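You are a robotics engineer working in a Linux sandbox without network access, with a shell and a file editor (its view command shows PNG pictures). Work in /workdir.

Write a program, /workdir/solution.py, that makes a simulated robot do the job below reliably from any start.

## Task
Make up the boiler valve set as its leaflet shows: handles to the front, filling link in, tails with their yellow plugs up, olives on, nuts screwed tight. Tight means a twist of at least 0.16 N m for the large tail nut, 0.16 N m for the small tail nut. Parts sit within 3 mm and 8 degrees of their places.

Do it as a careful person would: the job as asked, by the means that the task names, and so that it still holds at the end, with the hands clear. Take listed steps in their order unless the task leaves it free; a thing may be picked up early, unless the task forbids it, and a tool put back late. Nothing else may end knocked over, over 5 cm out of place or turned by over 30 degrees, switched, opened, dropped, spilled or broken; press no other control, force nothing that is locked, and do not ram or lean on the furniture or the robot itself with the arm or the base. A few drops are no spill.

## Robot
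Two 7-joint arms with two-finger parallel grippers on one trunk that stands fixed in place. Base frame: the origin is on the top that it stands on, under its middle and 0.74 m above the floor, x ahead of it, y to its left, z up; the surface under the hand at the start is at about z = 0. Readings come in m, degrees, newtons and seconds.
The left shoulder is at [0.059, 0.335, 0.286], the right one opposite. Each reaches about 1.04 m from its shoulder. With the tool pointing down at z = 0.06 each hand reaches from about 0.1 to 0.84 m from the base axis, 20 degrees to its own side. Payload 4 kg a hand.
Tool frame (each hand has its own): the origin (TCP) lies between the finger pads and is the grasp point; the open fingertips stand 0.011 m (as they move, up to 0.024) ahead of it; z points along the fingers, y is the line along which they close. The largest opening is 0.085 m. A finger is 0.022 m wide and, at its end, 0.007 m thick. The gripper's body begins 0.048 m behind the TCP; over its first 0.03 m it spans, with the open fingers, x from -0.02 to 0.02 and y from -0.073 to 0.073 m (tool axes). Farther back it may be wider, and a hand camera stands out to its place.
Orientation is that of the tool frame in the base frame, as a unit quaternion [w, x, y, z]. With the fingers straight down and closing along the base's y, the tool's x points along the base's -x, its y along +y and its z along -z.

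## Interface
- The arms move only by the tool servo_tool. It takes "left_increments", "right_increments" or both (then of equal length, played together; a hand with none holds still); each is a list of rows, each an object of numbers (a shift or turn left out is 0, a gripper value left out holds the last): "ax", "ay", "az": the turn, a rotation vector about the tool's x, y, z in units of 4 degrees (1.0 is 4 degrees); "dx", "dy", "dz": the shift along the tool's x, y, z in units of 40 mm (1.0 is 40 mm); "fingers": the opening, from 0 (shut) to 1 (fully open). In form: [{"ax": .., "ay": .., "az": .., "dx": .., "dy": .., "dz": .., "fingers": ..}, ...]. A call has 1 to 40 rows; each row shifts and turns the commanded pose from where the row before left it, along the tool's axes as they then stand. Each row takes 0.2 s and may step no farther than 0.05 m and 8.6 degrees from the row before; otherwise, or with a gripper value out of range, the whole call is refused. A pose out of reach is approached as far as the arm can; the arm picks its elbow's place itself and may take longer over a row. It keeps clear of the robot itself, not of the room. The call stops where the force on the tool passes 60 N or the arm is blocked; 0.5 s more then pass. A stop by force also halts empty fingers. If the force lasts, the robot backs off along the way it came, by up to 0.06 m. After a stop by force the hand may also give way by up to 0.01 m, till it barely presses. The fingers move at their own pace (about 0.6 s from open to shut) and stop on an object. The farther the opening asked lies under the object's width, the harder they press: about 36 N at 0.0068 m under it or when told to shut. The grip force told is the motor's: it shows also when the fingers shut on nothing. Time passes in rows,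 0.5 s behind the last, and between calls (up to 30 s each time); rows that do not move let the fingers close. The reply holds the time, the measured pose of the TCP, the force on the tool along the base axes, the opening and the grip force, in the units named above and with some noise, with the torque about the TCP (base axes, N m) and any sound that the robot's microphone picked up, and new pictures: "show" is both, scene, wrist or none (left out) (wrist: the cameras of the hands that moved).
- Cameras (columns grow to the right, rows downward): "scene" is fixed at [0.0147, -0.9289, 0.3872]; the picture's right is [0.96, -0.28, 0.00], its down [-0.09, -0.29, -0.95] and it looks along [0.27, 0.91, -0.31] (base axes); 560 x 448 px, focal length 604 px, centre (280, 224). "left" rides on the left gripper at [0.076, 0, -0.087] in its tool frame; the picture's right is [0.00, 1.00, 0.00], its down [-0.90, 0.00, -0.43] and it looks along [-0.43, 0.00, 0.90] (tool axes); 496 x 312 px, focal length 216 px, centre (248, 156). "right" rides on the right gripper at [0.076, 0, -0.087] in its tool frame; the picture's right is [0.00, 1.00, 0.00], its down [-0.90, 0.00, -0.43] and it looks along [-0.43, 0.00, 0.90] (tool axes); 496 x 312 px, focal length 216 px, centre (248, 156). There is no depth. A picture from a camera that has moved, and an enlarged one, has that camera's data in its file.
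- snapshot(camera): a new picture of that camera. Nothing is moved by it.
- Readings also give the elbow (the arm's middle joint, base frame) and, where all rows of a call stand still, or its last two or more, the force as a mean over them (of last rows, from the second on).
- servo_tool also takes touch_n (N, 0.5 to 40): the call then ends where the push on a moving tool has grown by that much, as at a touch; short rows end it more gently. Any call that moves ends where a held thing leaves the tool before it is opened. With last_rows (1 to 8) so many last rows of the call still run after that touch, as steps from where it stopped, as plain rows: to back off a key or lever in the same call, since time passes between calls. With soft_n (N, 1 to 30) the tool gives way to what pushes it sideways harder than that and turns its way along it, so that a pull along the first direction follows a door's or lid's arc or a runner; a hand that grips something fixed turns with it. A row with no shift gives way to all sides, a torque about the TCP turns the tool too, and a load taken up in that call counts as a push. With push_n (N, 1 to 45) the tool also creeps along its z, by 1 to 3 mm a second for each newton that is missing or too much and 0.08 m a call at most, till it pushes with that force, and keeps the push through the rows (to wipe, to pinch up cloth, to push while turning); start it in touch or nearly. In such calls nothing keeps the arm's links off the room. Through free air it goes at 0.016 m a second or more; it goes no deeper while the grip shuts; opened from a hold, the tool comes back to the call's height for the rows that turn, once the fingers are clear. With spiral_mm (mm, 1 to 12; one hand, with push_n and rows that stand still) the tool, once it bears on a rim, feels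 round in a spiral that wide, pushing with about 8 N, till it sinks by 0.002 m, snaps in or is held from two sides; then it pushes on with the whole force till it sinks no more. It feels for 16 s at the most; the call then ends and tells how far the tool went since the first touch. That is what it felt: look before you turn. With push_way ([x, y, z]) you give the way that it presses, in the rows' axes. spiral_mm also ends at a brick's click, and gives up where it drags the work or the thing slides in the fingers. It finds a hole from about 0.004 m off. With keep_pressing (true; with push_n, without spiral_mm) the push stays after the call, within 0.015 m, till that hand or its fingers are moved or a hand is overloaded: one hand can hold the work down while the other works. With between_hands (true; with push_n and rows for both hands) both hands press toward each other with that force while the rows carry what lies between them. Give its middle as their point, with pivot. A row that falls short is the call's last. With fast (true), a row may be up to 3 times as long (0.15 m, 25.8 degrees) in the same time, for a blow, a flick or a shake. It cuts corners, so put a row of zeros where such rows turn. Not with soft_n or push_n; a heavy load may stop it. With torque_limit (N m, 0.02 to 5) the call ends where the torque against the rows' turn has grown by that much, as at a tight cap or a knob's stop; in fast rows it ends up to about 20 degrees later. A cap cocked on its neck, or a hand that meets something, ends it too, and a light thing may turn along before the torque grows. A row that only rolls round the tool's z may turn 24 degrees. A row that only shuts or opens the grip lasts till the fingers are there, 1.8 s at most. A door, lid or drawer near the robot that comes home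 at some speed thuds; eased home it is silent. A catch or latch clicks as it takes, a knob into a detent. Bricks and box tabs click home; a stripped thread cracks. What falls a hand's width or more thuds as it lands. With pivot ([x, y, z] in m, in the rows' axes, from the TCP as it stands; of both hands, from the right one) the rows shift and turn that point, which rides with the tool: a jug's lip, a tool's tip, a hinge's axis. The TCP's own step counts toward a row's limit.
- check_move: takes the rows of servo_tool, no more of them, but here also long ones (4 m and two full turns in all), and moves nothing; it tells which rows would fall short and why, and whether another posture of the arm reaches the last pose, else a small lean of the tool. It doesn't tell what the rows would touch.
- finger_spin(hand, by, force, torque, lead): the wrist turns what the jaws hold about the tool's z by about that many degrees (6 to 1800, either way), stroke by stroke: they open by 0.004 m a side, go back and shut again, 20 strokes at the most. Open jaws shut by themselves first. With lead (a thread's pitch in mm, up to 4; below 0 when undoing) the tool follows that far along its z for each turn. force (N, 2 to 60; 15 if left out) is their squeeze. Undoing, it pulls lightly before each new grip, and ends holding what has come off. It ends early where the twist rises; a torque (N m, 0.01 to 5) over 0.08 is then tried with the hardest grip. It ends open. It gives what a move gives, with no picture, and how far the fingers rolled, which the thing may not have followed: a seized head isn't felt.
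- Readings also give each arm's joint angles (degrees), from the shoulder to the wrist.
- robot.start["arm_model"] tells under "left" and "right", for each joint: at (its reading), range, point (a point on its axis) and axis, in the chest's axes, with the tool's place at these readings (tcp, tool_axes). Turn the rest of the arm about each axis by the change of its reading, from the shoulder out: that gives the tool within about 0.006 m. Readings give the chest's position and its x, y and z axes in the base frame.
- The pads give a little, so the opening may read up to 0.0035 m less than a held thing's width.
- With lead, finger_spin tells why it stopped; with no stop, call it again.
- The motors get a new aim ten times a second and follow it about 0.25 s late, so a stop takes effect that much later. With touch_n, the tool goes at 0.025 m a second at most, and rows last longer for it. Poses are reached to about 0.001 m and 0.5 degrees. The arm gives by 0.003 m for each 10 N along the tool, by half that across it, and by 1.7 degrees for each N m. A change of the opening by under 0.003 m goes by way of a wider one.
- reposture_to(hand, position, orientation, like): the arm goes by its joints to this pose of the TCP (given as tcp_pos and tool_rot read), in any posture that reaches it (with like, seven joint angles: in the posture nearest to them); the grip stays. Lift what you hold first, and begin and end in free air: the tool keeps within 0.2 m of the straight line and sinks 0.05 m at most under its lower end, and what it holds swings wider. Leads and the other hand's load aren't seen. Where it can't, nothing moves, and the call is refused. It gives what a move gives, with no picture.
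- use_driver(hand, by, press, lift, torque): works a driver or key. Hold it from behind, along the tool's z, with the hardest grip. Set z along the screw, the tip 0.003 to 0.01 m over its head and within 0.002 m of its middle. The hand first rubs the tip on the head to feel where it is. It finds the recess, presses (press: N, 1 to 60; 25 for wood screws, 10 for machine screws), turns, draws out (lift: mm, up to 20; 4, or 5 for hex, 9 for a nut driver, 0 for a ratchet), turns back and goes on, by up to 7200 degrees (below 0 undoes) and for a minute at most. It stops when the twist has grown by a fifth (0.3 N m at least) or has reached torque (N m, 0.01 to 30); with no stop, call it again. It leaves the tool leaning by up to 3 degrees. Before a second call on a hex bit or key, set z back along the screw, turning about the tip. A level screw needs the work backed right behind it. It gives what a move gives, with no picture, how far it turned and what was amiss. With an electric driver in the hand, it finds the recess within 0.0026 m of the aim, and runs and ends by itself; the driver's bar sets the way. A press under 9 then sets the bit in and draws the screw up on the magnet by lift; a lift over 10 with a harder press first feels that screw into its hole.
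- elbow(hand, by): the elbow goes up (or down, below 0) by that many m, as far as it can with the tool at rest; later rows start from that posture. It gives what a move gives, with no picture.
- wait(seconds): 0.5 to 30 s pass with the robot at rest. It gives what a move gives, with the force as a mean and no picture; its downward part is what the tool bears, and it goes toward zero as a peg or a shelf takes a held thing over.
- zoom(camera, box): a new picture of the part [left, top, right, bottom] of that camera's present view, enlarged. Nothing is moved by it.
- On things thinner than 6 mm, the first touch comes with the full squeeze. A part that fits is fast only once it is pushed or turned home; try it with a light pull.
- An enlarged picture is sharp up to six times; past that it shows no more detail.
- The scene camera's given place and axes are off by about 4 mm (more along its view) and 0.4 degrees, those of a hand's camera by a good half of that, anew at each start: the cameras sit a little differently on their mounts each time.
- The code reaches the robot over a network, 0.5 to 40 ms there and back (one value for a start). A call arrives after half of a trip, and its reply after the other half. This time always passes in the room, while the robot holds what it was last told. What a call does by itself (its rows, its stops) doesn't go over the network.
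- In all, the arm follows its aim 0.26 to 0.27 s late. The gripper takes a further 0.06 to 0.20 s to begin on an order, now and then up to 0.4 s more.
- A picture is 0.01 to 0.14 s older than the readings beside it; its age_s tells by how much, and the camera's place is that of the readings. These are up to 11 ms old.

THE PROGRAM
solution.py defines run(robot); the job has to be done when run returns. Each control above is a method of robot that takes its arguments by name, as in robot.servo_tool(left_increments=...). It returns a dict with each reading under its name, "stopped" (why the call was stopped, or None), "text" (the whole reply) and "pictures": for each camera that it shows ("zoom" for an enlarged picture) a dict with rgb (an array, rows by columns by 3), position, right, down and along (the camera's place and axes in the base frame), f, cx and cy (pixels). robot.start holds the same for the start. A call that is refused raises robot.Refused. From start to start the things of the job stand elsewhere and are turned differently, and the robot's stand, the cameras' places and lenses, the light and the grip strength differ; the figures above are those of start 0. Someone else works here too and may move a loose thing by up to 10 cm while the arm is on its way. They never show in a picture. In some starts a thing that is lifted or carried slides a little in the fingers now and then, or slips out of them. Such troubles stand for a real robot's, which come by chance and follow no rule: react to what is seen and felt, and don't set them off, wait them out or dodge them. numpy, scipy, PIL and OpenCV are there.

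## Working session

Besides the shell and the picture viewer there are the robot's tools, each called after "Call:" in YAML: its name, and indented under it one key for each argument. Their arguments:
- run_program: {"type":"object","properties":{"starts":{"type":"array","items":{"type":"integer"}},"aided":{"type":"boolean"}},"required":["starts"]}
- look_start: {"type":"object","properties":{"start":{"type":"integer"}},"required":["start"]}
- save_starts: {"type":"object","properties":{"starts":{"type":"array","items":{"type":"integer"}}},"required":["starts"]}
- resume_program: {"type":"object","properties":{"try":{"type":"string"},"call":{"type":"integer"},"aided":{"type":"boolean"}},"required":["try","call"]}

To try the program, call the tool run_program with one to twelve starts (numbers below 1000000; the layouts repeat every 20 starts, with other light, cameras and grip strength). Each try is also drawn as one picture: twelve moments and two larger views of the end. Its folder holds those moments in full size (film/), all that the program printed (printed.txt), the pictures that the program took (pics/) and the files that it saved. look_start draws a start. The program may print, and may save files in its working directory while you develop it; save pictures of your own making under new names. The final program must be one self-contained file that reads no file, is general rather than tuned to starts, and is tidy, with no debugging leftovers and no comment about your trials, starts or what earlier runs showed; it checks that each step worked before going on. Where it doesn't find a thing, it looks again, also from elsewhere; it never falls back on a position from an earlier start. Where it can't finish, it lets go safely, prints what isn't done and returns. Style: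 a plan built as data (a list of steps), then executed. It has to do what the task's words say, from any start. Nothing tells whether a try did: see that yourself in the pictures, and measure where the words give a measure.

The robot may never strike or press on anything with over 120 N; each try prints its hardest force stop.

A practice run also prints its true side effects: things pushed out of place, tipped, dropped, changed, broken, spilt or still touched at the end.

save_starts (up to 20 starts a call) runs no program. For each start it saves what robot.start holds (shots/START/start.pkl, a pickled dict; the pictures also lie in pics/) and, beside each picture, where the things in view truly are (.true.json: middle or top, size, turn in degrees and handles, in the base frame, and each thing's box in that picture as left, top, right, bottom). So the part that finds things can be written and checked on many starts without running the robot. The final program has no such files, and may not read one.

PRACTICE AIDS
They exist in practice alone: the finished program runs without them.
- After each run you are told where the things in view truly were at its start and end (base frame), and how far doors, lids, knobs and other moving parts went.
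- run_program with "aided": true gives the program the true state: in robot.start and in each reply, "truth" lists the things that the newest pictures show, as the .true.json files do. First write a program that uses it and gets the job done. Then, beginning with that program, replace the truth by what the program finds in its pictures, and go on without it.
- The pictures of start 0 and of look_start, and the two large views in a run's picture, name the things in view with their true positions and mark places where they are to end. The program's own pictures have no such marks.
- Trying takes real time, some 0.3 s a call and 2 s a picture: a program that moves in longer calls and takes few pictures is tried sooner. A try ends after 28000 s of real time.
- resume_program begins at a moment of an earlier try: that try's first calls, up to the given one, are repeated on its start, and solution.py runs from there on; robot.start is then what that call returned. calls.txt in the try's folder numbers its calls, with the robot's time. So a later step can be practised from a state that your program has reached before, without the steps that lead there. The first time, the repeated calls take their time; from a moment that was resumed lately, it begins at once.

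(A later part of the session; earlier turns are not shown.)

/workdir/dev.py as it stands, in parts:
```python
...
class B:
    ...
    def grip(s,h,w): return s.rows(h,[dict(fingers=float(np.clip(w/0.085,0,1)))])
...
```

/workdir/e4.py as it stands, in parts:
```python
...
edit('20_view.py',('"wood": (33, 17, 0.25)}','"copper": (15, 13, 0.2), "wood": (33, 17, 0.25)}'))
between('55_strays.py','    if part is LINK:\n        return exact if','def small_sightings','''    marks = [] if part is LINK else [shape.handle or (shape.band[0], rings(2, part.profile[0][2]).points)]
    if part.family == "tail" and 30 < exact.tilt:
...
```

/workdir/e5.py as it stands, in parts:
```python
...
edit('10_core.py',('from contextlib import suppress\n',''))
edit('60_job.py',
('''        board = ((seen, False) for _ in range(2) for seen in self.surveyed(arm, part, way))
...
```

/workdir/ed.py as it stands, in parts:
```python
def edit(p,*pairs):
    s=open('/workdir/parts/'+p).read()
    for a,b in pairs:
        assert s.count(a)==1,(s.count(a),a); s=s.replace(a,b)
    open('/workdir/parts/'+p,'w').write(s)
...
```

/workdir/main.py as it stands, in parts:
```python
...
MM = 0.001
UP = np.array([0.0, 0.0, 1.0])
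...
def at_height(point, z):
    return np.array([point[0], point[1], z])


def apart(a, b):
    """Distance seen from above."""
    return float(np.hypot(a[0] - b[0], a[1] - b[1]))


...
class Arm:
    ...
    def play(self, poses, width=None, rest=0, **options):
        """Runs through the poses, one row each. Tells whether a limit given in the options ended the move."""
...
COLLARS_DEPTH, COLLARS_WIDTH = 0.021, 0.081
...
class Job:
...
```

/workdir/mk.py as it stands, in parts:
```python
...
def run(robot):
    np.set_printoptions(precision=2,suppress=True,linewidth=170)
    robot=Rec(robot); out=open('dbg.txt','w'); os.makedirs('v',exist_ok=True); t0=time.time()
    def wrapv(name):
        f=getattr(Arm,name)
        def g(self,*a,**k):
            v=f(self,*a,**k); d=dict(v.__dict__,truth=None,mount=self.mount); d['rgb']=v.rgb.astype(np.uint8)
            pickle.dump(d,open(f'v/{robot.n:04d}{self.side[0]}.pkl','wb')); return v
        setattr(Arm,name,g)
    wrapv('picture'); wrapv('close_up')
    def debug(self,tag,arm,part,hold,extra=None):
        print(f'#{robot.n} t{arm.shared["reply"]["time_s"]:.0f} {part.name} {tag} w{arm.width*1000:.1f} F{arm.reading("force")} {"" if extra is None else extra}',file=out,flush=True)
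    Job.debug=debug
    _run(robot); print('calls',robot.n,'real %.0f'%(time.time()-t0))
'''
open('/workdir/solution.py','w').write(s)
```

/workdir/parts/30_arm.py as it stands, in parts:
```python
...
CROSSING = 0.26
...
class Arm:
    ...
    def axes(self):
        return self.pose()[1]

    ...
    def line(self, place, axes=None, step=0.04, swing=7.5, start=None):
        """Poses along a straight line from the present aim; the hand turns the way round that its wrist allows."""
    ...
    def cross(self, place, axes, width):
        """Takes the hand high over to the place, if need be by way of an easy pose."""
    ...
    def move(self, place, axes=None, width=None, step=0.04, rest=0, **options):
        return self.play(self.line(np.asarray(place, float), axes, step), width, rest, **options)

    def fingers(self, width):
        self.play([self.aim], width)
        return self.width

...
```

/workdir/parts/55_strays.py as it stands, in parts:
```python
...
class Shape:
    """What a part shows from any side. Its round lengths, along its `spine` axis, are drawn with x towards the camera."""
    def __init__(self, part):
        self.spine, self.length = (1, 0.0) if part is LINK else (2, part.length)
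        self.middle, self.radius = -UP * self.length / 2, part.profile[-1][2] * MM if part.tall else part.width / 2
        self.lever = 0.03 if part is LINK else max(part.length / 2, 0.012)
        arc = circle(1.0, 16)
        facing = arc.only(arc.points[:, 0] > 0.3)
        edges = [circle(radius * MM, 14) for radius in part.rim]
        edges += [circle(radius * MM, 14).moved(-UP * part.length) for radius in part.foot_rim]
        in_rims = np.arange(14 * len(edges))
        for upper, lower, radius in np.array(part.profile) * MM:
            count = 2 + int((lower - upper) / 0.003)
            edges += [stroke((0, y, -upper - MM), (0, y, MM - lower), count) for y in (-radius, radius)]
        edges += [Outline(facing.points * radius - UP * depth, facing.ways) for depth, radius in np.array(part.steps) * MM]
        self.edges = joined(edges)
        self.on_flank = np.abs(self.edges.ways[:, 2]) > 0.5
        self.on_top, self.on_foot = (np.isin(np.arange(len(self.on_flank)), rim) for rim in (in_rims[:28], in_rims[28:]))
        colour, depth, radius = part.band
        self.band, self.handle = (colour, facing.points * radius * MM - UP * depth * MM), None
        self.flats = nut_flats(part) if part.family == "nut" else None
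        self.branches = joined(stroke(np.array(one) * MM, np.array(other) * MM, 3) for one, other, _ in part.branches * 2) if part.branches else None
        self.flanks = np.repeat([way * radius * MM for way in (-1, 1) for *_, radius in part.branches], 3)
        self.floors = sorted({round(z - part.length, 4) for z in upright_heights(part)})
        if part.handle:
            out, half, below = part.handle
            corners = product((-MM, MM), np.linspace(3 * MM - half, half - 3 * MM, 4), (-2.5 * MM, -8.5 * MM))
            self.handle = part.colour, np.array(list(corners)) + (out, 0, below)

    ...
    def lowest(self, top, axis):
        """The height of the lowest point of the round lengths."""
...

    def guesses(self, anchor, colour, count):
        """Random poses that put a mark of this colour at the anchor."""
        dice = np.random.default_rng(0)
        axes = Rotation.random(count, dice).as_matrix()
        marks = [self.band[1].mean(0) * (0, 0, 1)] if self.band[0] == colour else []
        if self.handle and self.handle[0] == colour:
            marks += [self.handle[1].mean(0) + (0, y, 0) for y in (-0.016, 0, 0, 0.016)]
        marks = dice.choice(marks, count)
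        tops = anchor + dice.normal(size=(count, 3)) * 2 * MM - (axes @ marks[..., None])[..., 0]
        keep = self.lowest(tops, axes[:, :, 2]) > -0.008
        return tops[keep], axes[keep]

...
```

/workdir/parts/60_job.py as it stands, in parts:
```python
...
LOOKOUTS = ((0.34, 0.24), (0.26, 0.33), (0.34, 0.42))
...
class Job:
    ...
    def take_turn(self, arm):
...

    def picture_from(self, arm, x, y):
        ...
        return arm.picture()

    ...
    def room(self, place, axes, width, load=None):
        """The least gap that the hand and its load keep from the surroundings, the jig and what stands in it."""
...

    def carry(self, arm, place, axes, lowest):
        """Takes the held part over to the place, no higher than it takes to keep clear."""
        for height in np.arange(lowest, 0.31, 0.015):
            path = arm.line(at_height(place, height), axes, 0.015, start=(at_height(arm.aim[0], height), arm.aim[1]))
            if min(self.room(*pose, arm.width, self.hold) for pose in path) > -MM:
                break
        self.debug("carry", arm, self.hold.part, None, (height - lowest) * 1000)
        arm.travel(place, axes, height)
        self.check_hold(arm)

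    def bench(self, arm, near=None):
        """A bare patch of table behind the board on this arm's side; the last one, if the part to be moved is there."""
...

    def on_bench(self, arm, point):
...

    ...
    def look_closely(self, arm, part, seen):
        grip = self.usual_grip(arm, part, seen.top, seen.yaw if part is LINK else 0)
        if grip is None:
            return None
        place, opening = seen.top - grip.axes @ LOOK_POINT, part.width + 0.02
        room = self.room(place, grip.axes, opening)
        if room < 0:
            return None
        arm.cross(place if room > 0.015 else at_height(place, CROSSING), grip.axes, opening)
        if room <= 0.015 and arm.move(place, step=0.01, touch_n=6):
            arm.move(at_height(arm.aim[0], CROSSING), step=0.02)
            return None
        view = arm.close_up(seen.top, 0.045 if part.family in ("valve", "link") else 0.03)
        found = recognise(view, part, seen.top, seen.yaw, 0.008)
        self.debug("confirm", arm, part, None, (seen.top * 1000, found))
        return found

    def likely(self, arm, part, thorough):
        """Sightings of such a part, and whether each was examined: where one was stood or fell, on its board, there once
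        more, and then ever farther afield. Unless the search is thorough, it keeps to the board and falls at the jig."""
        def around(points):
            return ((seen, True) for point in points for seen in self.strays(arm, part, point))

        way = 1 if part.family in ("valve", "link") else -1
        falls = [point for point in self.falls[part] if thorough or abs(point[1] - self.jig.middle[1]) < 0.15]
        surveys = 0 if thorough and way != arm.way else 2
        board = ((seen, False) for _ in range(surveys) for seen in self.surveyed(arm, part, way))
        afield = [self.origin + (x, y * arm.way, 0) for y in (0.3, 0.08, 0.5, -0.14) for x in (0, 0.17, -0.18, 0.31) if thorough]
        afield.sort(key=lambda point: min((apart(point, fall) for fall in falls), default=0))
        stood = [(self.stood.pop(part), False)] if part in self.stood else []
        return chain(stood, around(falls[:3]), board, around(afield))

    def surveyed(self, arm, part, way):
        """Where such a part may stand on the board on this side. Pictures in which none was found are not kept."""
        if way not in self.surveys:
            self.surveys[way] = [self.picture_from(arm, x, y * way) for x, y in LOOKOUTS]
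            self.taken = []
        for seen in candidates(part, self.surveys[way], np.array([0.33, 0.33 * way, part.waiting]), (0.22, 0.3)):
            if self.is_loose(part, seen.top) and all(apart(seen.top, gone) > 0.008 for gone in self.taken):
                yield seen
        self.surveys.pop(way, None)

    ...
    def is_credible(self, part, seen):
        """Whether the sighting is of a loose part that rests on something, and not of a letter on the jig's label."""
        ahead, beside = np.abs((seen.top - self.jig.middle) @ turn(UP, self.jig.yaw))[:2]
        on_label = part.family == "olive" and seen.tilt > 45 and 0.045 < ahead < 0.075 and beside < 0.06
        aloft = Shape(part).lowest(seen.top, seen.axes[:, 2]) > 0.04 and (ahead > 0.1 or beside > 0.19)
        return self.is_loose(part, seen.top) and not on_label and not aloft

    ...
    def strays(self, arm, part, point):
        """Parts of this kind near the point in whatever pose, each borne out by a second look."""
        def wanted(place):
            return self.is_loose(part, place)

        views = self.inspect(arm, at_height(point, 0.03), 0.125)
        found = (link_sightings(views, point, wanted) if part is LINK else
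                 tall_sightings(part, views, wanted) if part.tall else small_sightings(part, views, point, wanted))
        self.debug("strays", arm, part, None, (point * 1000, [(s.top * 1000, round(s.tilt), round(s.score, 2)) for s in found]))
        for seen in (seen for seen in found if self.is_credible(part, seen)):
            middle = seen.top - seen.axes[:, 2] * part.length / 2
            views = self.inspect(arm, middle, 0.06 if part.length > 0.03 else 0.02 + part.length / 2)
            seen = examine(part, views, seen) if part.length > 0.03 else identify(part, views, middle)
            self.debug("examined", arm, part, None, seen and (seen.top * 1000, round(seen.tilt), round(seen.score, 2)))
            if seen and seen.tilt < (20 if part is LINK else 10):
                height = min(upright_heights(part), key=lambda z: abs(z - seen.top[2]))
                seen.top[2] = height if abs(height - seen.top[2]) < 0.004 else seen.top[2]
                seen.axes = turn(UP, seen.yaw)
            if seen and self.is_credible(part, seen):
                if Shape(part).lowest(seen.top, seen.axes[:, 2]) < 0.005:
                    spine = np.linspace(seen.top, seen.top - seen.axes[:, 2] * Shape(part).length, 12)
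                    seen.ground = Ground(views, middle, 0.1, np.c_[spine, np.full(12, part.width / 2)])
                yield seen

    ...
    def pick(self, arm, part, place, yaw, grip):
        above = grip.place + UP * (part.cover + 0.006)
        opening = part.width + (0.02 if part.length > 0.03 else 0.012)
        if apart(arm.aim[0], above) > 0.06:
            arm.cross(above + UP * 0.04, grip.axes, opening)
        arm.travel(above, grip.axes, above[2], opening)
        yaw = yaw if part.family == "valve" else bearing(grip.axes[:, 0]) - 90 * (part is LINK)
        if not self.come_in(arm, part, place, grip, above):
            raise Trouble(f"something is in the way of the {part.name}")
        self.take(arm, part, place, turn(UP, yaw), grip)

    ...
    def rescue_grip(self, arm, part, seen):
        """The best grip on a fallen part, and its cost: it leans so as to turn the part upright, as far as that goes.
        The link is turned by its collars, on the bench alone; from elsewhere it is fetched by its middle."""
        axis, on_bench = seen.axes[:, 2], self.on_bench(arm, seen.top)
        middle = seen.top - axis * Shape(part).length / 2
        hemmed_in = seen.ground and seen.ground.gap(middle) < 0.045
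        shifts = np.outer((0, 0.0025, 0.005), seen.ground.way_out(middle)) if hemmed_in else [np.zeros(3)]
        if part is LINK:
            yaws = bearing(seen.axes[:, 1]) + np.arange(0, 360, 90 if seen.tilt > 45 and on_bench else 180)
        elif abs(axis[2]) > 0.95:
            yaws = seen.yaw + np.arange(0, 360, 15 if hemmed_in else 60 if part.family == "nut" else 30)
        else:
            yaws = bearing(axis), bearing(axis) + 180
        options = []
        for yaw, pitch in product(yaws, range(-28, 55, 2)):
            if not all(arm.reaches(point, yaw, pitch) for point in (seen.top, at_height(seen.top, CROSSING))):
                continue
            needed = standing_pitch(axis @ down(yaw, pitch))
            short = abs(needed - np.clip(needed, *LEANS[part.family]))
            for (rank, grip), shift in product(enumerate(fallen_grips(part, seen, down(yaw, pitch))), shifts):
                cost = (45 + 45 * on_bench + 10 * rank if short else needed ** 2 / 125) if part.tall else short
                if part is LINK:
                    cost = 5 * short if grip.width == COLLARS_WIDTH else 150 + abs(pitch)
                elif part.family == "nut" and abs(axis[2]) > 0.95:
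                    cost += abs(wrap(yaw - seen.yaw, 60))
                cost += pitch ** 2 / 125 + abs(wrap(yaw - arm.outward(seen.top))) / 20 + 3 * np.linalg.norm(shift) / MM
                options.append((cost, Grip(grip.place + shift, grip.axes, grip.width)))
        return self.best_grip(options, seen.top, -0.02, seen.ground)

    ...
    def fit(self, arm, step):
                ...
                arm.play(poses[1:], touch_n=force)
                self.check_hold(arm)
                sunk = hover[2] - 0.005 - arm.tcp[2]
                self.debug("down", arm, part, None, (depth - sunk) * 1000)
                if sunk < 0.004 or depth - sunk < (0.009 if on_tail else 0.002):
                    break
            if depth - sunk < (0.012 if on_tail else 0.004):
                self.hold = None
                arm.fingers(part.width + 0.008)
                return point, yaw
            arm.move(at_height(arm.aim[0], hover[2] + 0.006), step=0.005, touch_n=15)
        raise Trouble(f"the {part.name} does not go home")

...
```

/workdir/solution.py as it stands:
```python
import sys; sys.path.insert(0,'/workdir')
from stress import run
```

```bash
cd /workdir; cp -r parts tmp/parts_037; python3 - <<'E'
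from ed import *
edit('55_strays.py',
('''    def guesses(self, anchor, colour, count):''','''    def underside(self, seen):
        """The height of whatever the sighted part rests on."""
        return min(self.lowest(seen.top, seen.axes[:, self.spine]), seen.top[2] - self.height * seen.axes[2, 2])

    def guesses(self, anchor, colour, count):'''),
('''        self.middle, self.radius = -UP * self.length / 2,''','''        self.height = part.length
        self.middle, self.radius = -UP * self.length / 2,'''))
edit('60_job.py',
('''aloft = Shape(part).lowest(seen.top, seen.axes[:, 2]) > 0.04 and''','''aloft = Shape(part).underside(seen) > 0.04 and'''),
('''if Shape(part).lowest(seen.top, seen.axes[:, 2]) < 0.005:''','''if Shape(part).underside(seen) < 0.005:'''),
('''        falls = [point for point in self.falls[part] if thorough or abs(point[1] - self.jig.middle[1]) < 0.15]
        surveys = 0 if thorough and way != arm.way else 2
        board = ((seen, False) for _ in range(surveys) for seen in self.surveyed(arm, part, way))
''','''        falls = [point for point in self.falls[part]
                 if thorough or abs(point[1] - self.jig.middle[1]) < 0.15 or self.on_bench(arm, point)]
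        board = ((seen, False) for _ in range(2) for seen in self.surveyed(arm, part, way))
'''),
('''more, and then ever farther afield. Unless the search is thorough, it keeps to the board and falls at the jig."""''',
 '''more, and then ever farther afield. Unless the search is thorough, it keeps to the board, the jig and the bench."""'''),
('''            self.surveys[way] = [self.picture_from(arm, x, y * way) for x, y in LOOKOUTS]
            self.taken = []
''','''            nearer = self.left if way > 0 else self.right
            self.take_turn(nearer)
            self.surveys[way], self.taken = [self.picture_from(nearer, x, y * way) for x, y in LOOKOUTS], []
            self.take_turn(arm)
'''),
('''        arm.cross(place if room > 0.015 else at_height(place, CROSSING), grip.axes, opening)
''','''        self.hop(arm, place if room > 0.015 else at_height(place, CROSSING), grip.axes, opening)
'''),
('''            arm.cross(above + UP * 0.04, grip.axes, opening)
''','''            self.hop(arm, above + UP * 0.04, grip.axes, opening)
'''),
('''        above = grip.place + UP * (part.cover + 0.006)
''','''        above = grip.place + UP * (part.cover + 0.006 + max(0.0, 0.0355 - place[2]))
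'''),
('''    def carry(self, arm, place, axes, lowest):
        """Takes the held part over to the place, no higher than it takes to keep clear."""
        for height in np.arange(lowest, 0.31, 0.015):
            path = arm.line(at_height(place, height), axes, 0.015, start=(at_height(arm.aim[0], height), arm.aim[1]))
            if min(self.room(*pose, arm.width, self.hold) for pose in path) > -MM:
                break
''','''    def room_across(self, arm, place, axes, height, width):
        """The least room on the way over to the place at this height."""
        path = arm.line(at_height(place, height), axes, 0.015, start=(at_height(arm.aim[0], height), arm.aim[1]))
        return min(self.room(*pose, width, self.hold) for pose in path)

    def hop(self, arm, place, axes, width):
        """Takes the empty hand to the place; from high up, unless there is ample room at the height that it has."""
        if self.room_across(arm, place, axes, max(arm.aim[0][2], place[2]), width) < 0.015:
            arm.move(at_height(arm.aim[0], max(arm.aim[0][2], CROSSING)), step=0.03)
        arm.cross(place, axes, width)

    def carry(self, arm, place, axes, lowest):
        """Takes the held part over to the place, no higher than it takes to keep clear."""
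        for height in np.arange(lowest, 0.31, 0.015):
            if self.room_across(arm, place, axes, height, arm.width) > -MM:
                break
'''),
('''        arm.fingers(part.width + 0.008)
        arm.move(at_height(arm.aim[0], 0.205), step=0.02)
''','''        arm.fingers(part.width + 0.008)
        arm.move(at_height(arm.aim[0], 0.23), step=0.02)
'''),
('''np.arange(0, 360, 90 if seen.tilt > 45 and on_bench else 180)''','''np.arange(0, 360, 90 if seen.tilt > 45 else 180)'''),
('''                    cost = 5 * short if grip.width == COLLARS_WIDTH else 150 + abs(pitch)
''','''                    by_collars = grip.width == COLLARS_WIDTH
                    cost = 5 * short if by_collars and on_bench else 150 + 100 * by_collars + abs(pitch)
'''),
('''        The link is turned by its collars, on the bench alone; from elsewhere it is fetched by its middle."""''',
 '''        The link is turned by its collars, on the bench alone; from elsewhere it is rather fetched by its middle."""'''))
E
python3 build.py; grep -n "def cross" -A9 parts/30_arm.py; cat t26.py | head -30; cat t29.py | head -30
```

```text
132:    def cross(self, place, axes, width):
133-        """Takes the hand high over to the place, if need be by way of an easy pose."""
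134-        if apart(self.aim[0], place) > 0.15 or abs(self.reading("joint angles")[2]) > 40:
135-            self.move(at_height(self.aim[0], max(self.aim[0][2], CROSSING)), step=0.03)
136-            over, midway = at_height(place, max(place[2], CROSSING)), (self.aim[0] + place) / 2
137-            if not self.repose(over, axes) and self.repose(self.lookout(max(midway[0], 0.36), midway[1]), down(0)):
138-                self.repose(over, axes)
139-        return self.travel(place, axes, min(CROSSING, max(self.aim[0][2], place[2])), width)
140-
141-    def lookout(self, x, y):
"""offline: how many rescues does the plan need from random fallen poses?"""
from exp import *
import types,time,collections
rng=np.random.default_rng(1)
for fam in('valve','tail','link','olive','nut'):
    res=collections.Counter(); T=0; ex=[]
    for k in range(16):
        jx,jy=rng.choice([0.285,0.335]),rng.uniform(-0.13,0.09)
        st=pickle.load(open('shots/0/start.pkl','rb')); job=Job(types.SimpleNamespace(start=st)); job.jig=Jig(np.r_[jx,jy,0.05],0); job.origin=job.jig.middle
        steps=[s for s in PLAN if s.part.family==fam]; p=steps[rng.integers(len(steps))].part; arm=job.left if fam in('valve','link') else job.right
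        job.tops=[({'valve':0.103,'link':0.103}.get(fam,0.181),None)]*4
        onboard=rng.random()<0.5; c=np.r_[jx+rng.uniform(-0.12,0.12),jy+arm.way*rng.uniform(0.18,0.42),0.017] if onboard else np.r_[jx-rng.uniform(0.08,0.15),jy+rng.uniform(-0.15,0.15),0]
        tilt=85 if p is LINK else rng.choice([90,180]) if fam=='nut' else 90
        axes=turn(UP,rng.uniform(0,360))@turn((0,1,0),tilt); h=0.0095 if p is LINK else p.length/2 if tilt==180 else p.width/2
        seen=Sighting(c+UP*h+axes[:,2]*p.length/2*(p is not LINK),axes,1); path=[]
        wish=at_height(job.origin+(0.22,0.37*arm.way-0.01,0),0); n=0
        while seen.tilt>20 and n<5:
            cost,g=job.rescue_grip(arm,p,seen)
            if g is None: n='none'; break
            job.benches[arm]=wish; job.hold=Hold(p,g.axes.T@(seen.top-g.place),g.axes.T@seen.axes)
            x,y,z,w=Rotation.from_matrix(g.axes).as_quat(); arm.shared['reply']={**st,arm.side+'_tcp_pos':g.place,arm.side+'_tool_rot':[w,x,y,z]}
            t0=time.time(); place,ax,rest=job.pose_on(arm,wish); T=max(T,time.time()-t0)
            path.append((round(cost),round(np.degrees(np.arcsin(g.axes[2,0]))),round(job.room(g.place,g.axes,g.opening)*1000),'>',round(bearing(ax[:,0])),round(np.degrees(np.arcsin(ax[2,0]))),round(job.room(place,ax,p.width+0.02)*1000),round(rest.tilt)))
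            job.hold=None; n+=1; seen=rest
            if not p.tall and seen.tilt<45: break
            if seen.tilt>45:
                a=heading(bearing(seen.axes[:,2])); t=85 if p is LINK else 90
                seen=Sighting(wish+UP*(0.0095 if p is LINK else p.width/2)+a*p.length/2*(p is not LINK),turn(UP,bearing(a))@turn((0,1,0),t),1)
        res[n]+=1
        if n in('none',5) or k<2: ex.append((n,np.round((c-job.origin)[:2]*1000).tolist(),round(bearing(axes[:,2])),path[:3]))
from exp import *
import glob,re,types,main
def views(run,a,b): return [load(f) for f in sorted(glob.glob(f'runs/{run}/v/*.pkl')) if a<int(f[-9:-5])<=b]
start=pickle.load(open('shots/0/start.pkl','rb'))
class R: pass
r=R(); r.start=start
ims=[];names=[]
for run,n,part,top,org,side in (('034_start83',428,tail('small'),None,(335,-70),'right'),('034_start82',918,nut('small'),(441,-290,9),(285,30),'right'),('034_start81',225,LINK,None,(335,-70),'left'),('034_start86',861,nut('large'),(556,-587,16),(335,-120),'right'),('034_start79',474,tail('large'),None,(285,-20),'right'),('034_start77',702,tail('large'),None,(285,-20),'right')):
    job=Job(r); job.origin=np.r_[org,0]/1000; job.jig=Jig(job.origin,0.0); arm=getattr(job,side)
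    vs=views(run,n-16,n)[-3:]
    if top is None:
        L=open(f'runs/{run}/dbg.txt').read(); last=max(int(m) for m in re.findall(r'#(\d+) t\d+ .*? strays',L) if int(m)<n); wide=views(run,0,last)[-3:]
        c=min((t for t in vs[0].truth if t['name']==__import__('devrun').part_name(part)),key=lambda t:t['centre'][2])['centre']
        f=link_sightings(wide,np.array(c),lambda p:True) if part is LINK else tall_sightings(part,wide,lambda p:apart(p,c)<0.06)
        seen=examine(part,vs,f[0])
    else: seen=identify(part,vs,np.array(top)/1000)
    mid=seen.top-seen.axes[:,2]*Shape(part).length/2; seen.ground=g=Ground(vs,mid,0.1,np.c_[np.linspace(seen.top,seen.top-seen.axes[:,2]*Shape(part).length,12),np.full(12,part.width/2)])
    cost,grip=job.rescue_grip(arm,part,seen)
    im=np.ascontiguousarray(Plan(vs[1],at_height(mid,0),0.1,0.0005).rgb.astype(np.uint8))
    m=cv2.resize((g.gaps<0).astype(np.uint8),im.shape[1::-1]); cv2.drawContours(im,cv2.findContours(m,cv2.RETR_LIST,cv2.CHAIN_APPROX_NONE)[0],-1,(255,0,255),1)
    px=lambda p:(int(200+(p[1]-mid[1])/0.0005),int(200+(p[0]-mid[0])/0.0005))
    if grip:
        for x,way,(t,b) in product((-0.011,0.011),(-1,1),FINGER_OUTSIDE):
            p=grip.place+grip.axes@(x,way*(grip.opening/2+t),fingertip(grip.opening)-b); cv2.circle(im,px(p),2,(255,0,0) if p[2]<0.018 else (0,0,255),-1)
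    cv2.line(im,px(mid),px(mid+g.way_out(mid)*0.03),(0,255,255),1)
    ims.append(im[::-1,::-1].copy()); names.append(run[-2:]); print(run,round(cost),grip and (round(bearing(grip.axes[:,0])),round(np.degrees(np.arcsin(grip.axes[2,0]))),round(grip.trespass(g)*1000,1)),round(g.gap(mid)*1000),g.way_out(mid))
show(ims,'tmp/a.png',3,0.9,names)
```

```bash
cd /workdir; sed -n 785,788p runs/037_start96/calls.txt | cut -c1-400; ls runs/036_start100; ls runs/036_start100/pics | head -5; cat rec.py | head -50
```

```text
785 987.0 s servo_tool
786 988.3 s servo_tool
787 991.0 s servo_tool
788 991.7 s servo_tool
calls.txt
dbg.txt
film
film.png
log.txt
pics
printed.txt
solution.py
v
000_left.json
000_left.png
000_right.json
000_right.png
000_scene.json
"""dev: recording proxy + helpers"""
import pickle, os, numpy as np, main
from PIL import Image
VERB=[1]
def fill(start):
    import re
    n=int(re.search(r'start(\d+)',os.getcwd()).group(1))%20
    base=pickle.load(open(f'/workdir/shots/{n}/start.pkl','rb')); d=dict(start)
    d['pictures']={**base['pictures'],**(start.get('pictures') or {})}; d.setdefault('arm_model',base['arm_model']); return d
class Rec:
    def __init__(s,robot):
        s._r=robot; s.start=fill(robot.start); s.Refused=robot.Refused; s.n=0; s.truth=robot.start.get('truth'); s.log=open('log.txt','w')
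    def __getattr__(s,name):
        def f(**kw):
            r=getattr(s._r,name)(**kw); s.n+=1
            if r.get('truth'): s.truth=r['truth']
            h=kw.get('hand') or ('left' if 'left_increments' in kw else 'right' if 'right_increments' in kw else None)
            o={k:v for k,v in kw.items() if 'increments' not in k}
            if h and 'time_s' in r:
                rows=kw.get(h+'_increments',[])
                s.log.write(f"#{s.n} {r['time_s']} {name[:6]} {h[0]} n{len(rows)} {o if o else ''} p{np.round(np.array(r[h+'_tcp_pos'])*1000,1).tolist()} q{r[h+'_tool_rot']} F{r[h+'_force']} T{r[h+'_ft_torque']} w{r[h+'_width']*1000:.1f} g{r[h+'_gripper_force']} J{[round(a) for a in r[h+'_joint angles']]} {r['stopped'] or ''} {({k:v for k,v in r.items() if not k.startswith(('left','right','chest','stopped in')) and k not in ('stopped','text','time_s','pictures','truth','taken')} or '')}\n")
            else: s.log.write(f"#{s.n} {name} {o}\n")
            if any(w in (r.get('text') or '') for w in('reach','short','commanded')) and not r.get('stopped'): open('text.txt','a').write(f"#{s.n} {r['text']}\n")
            s.log.flush(); s.last=r
            return r
        return f
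def keep(view,name):
    os.makedirs('v',exist_ok=True)
    d=dict(view.__dict__); d['rgb']=view.rgb.astype(np.uint8); pickle.dump(d,open(f'v/{name}.pkl','wb')); Image.fromarray(d['rgb']).save(f'v/{name}.png'); return view
def load(path):
    v=main.View.__new__(main.View); v.__dict__.update(pickle.load(open(path,'rb'))); v.rgb=v.rgb.astype(np.float32); return v
def show(ims,path,cols=4,scale=1,labels=None):
    import cv2
    ims=[np.clip(i,0,255).astype(np.uint8) for i in ims]; ims=[np.dstack([i]*3) if i.ndim==2 else i for i in ims]
    if scale!=1: ims=[cv2.resize(i,None,fx=scale,fy=scale,interpolation=cv2.INTER_AREA if scale<1 else cv2.INTER_CUBIC) for i in ims]
    h=max(i.shape[0] for i in ims); w=max(i.shape[1] for i in ims); M=np.zeros((h*((len(ims)+cols-1)//cols),w*cols,3),np.uint8)
    for k,i in enumerate(ims):
        M[k//cols*h:k//cols*h+i.shape[0],k%cols*w:k%cols*w+i.shape[1]]=i
        if labels: cv2.putText(M,str(labels[k]),(k%cols*w+2,k//cols*h+11),0,0.4,(0,255,255),1)
    Image.fromarray(M).save(path)
```

```bash
cd /workdir; python3 - <<'E'
s=open('mk.py').read()
s=s.replace("""    Job.debug=debug
""","""    Job.debug=debug
    import sys
    jobs=[]; init=Job.__init__; play=Arm.play; audit=open('audit.txt','w')
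    def init2(self,r): init(self,r); jobs.append(self)
    def play2(self,poses,width=None,rest=0,**o):
        poses=list(poses); job=jobs[0]
        if poses and job.origin is not None and job.jig is not None and max(apart(p[0],self.aim[0]) for p in poses)>0.008:
            seq=[self.aim]+poses; mid=[((a[0]+b[0])/2,b[1]) for a,b in zip(seq,seq[1:])]
            rooms=[job.room(*p,max(self.width,width or 0),job.hold) for p in poses+mid]; k=int(np.argmin(rooms))
            if rooms[k]<0.008:
                f=sys._getframe(1); names=[]
                while f and len(names)<4: names.append(f.f_code.co_name); f=f.f_back
                print(robot.n+1,'/'.join(names),round(rooms[k]*1000,1),np.round((poses+mid)[k][0]*1000),list(o),file=audit,flush=True)
        return play(self,poses,width,rest,**o)
    Job.__init__=init2; Arm.play=play2
""")
open('mk.py','w').write(s)
E
python3 mk.py log; python3 -c "import solution"
```

```text
(no output)
```

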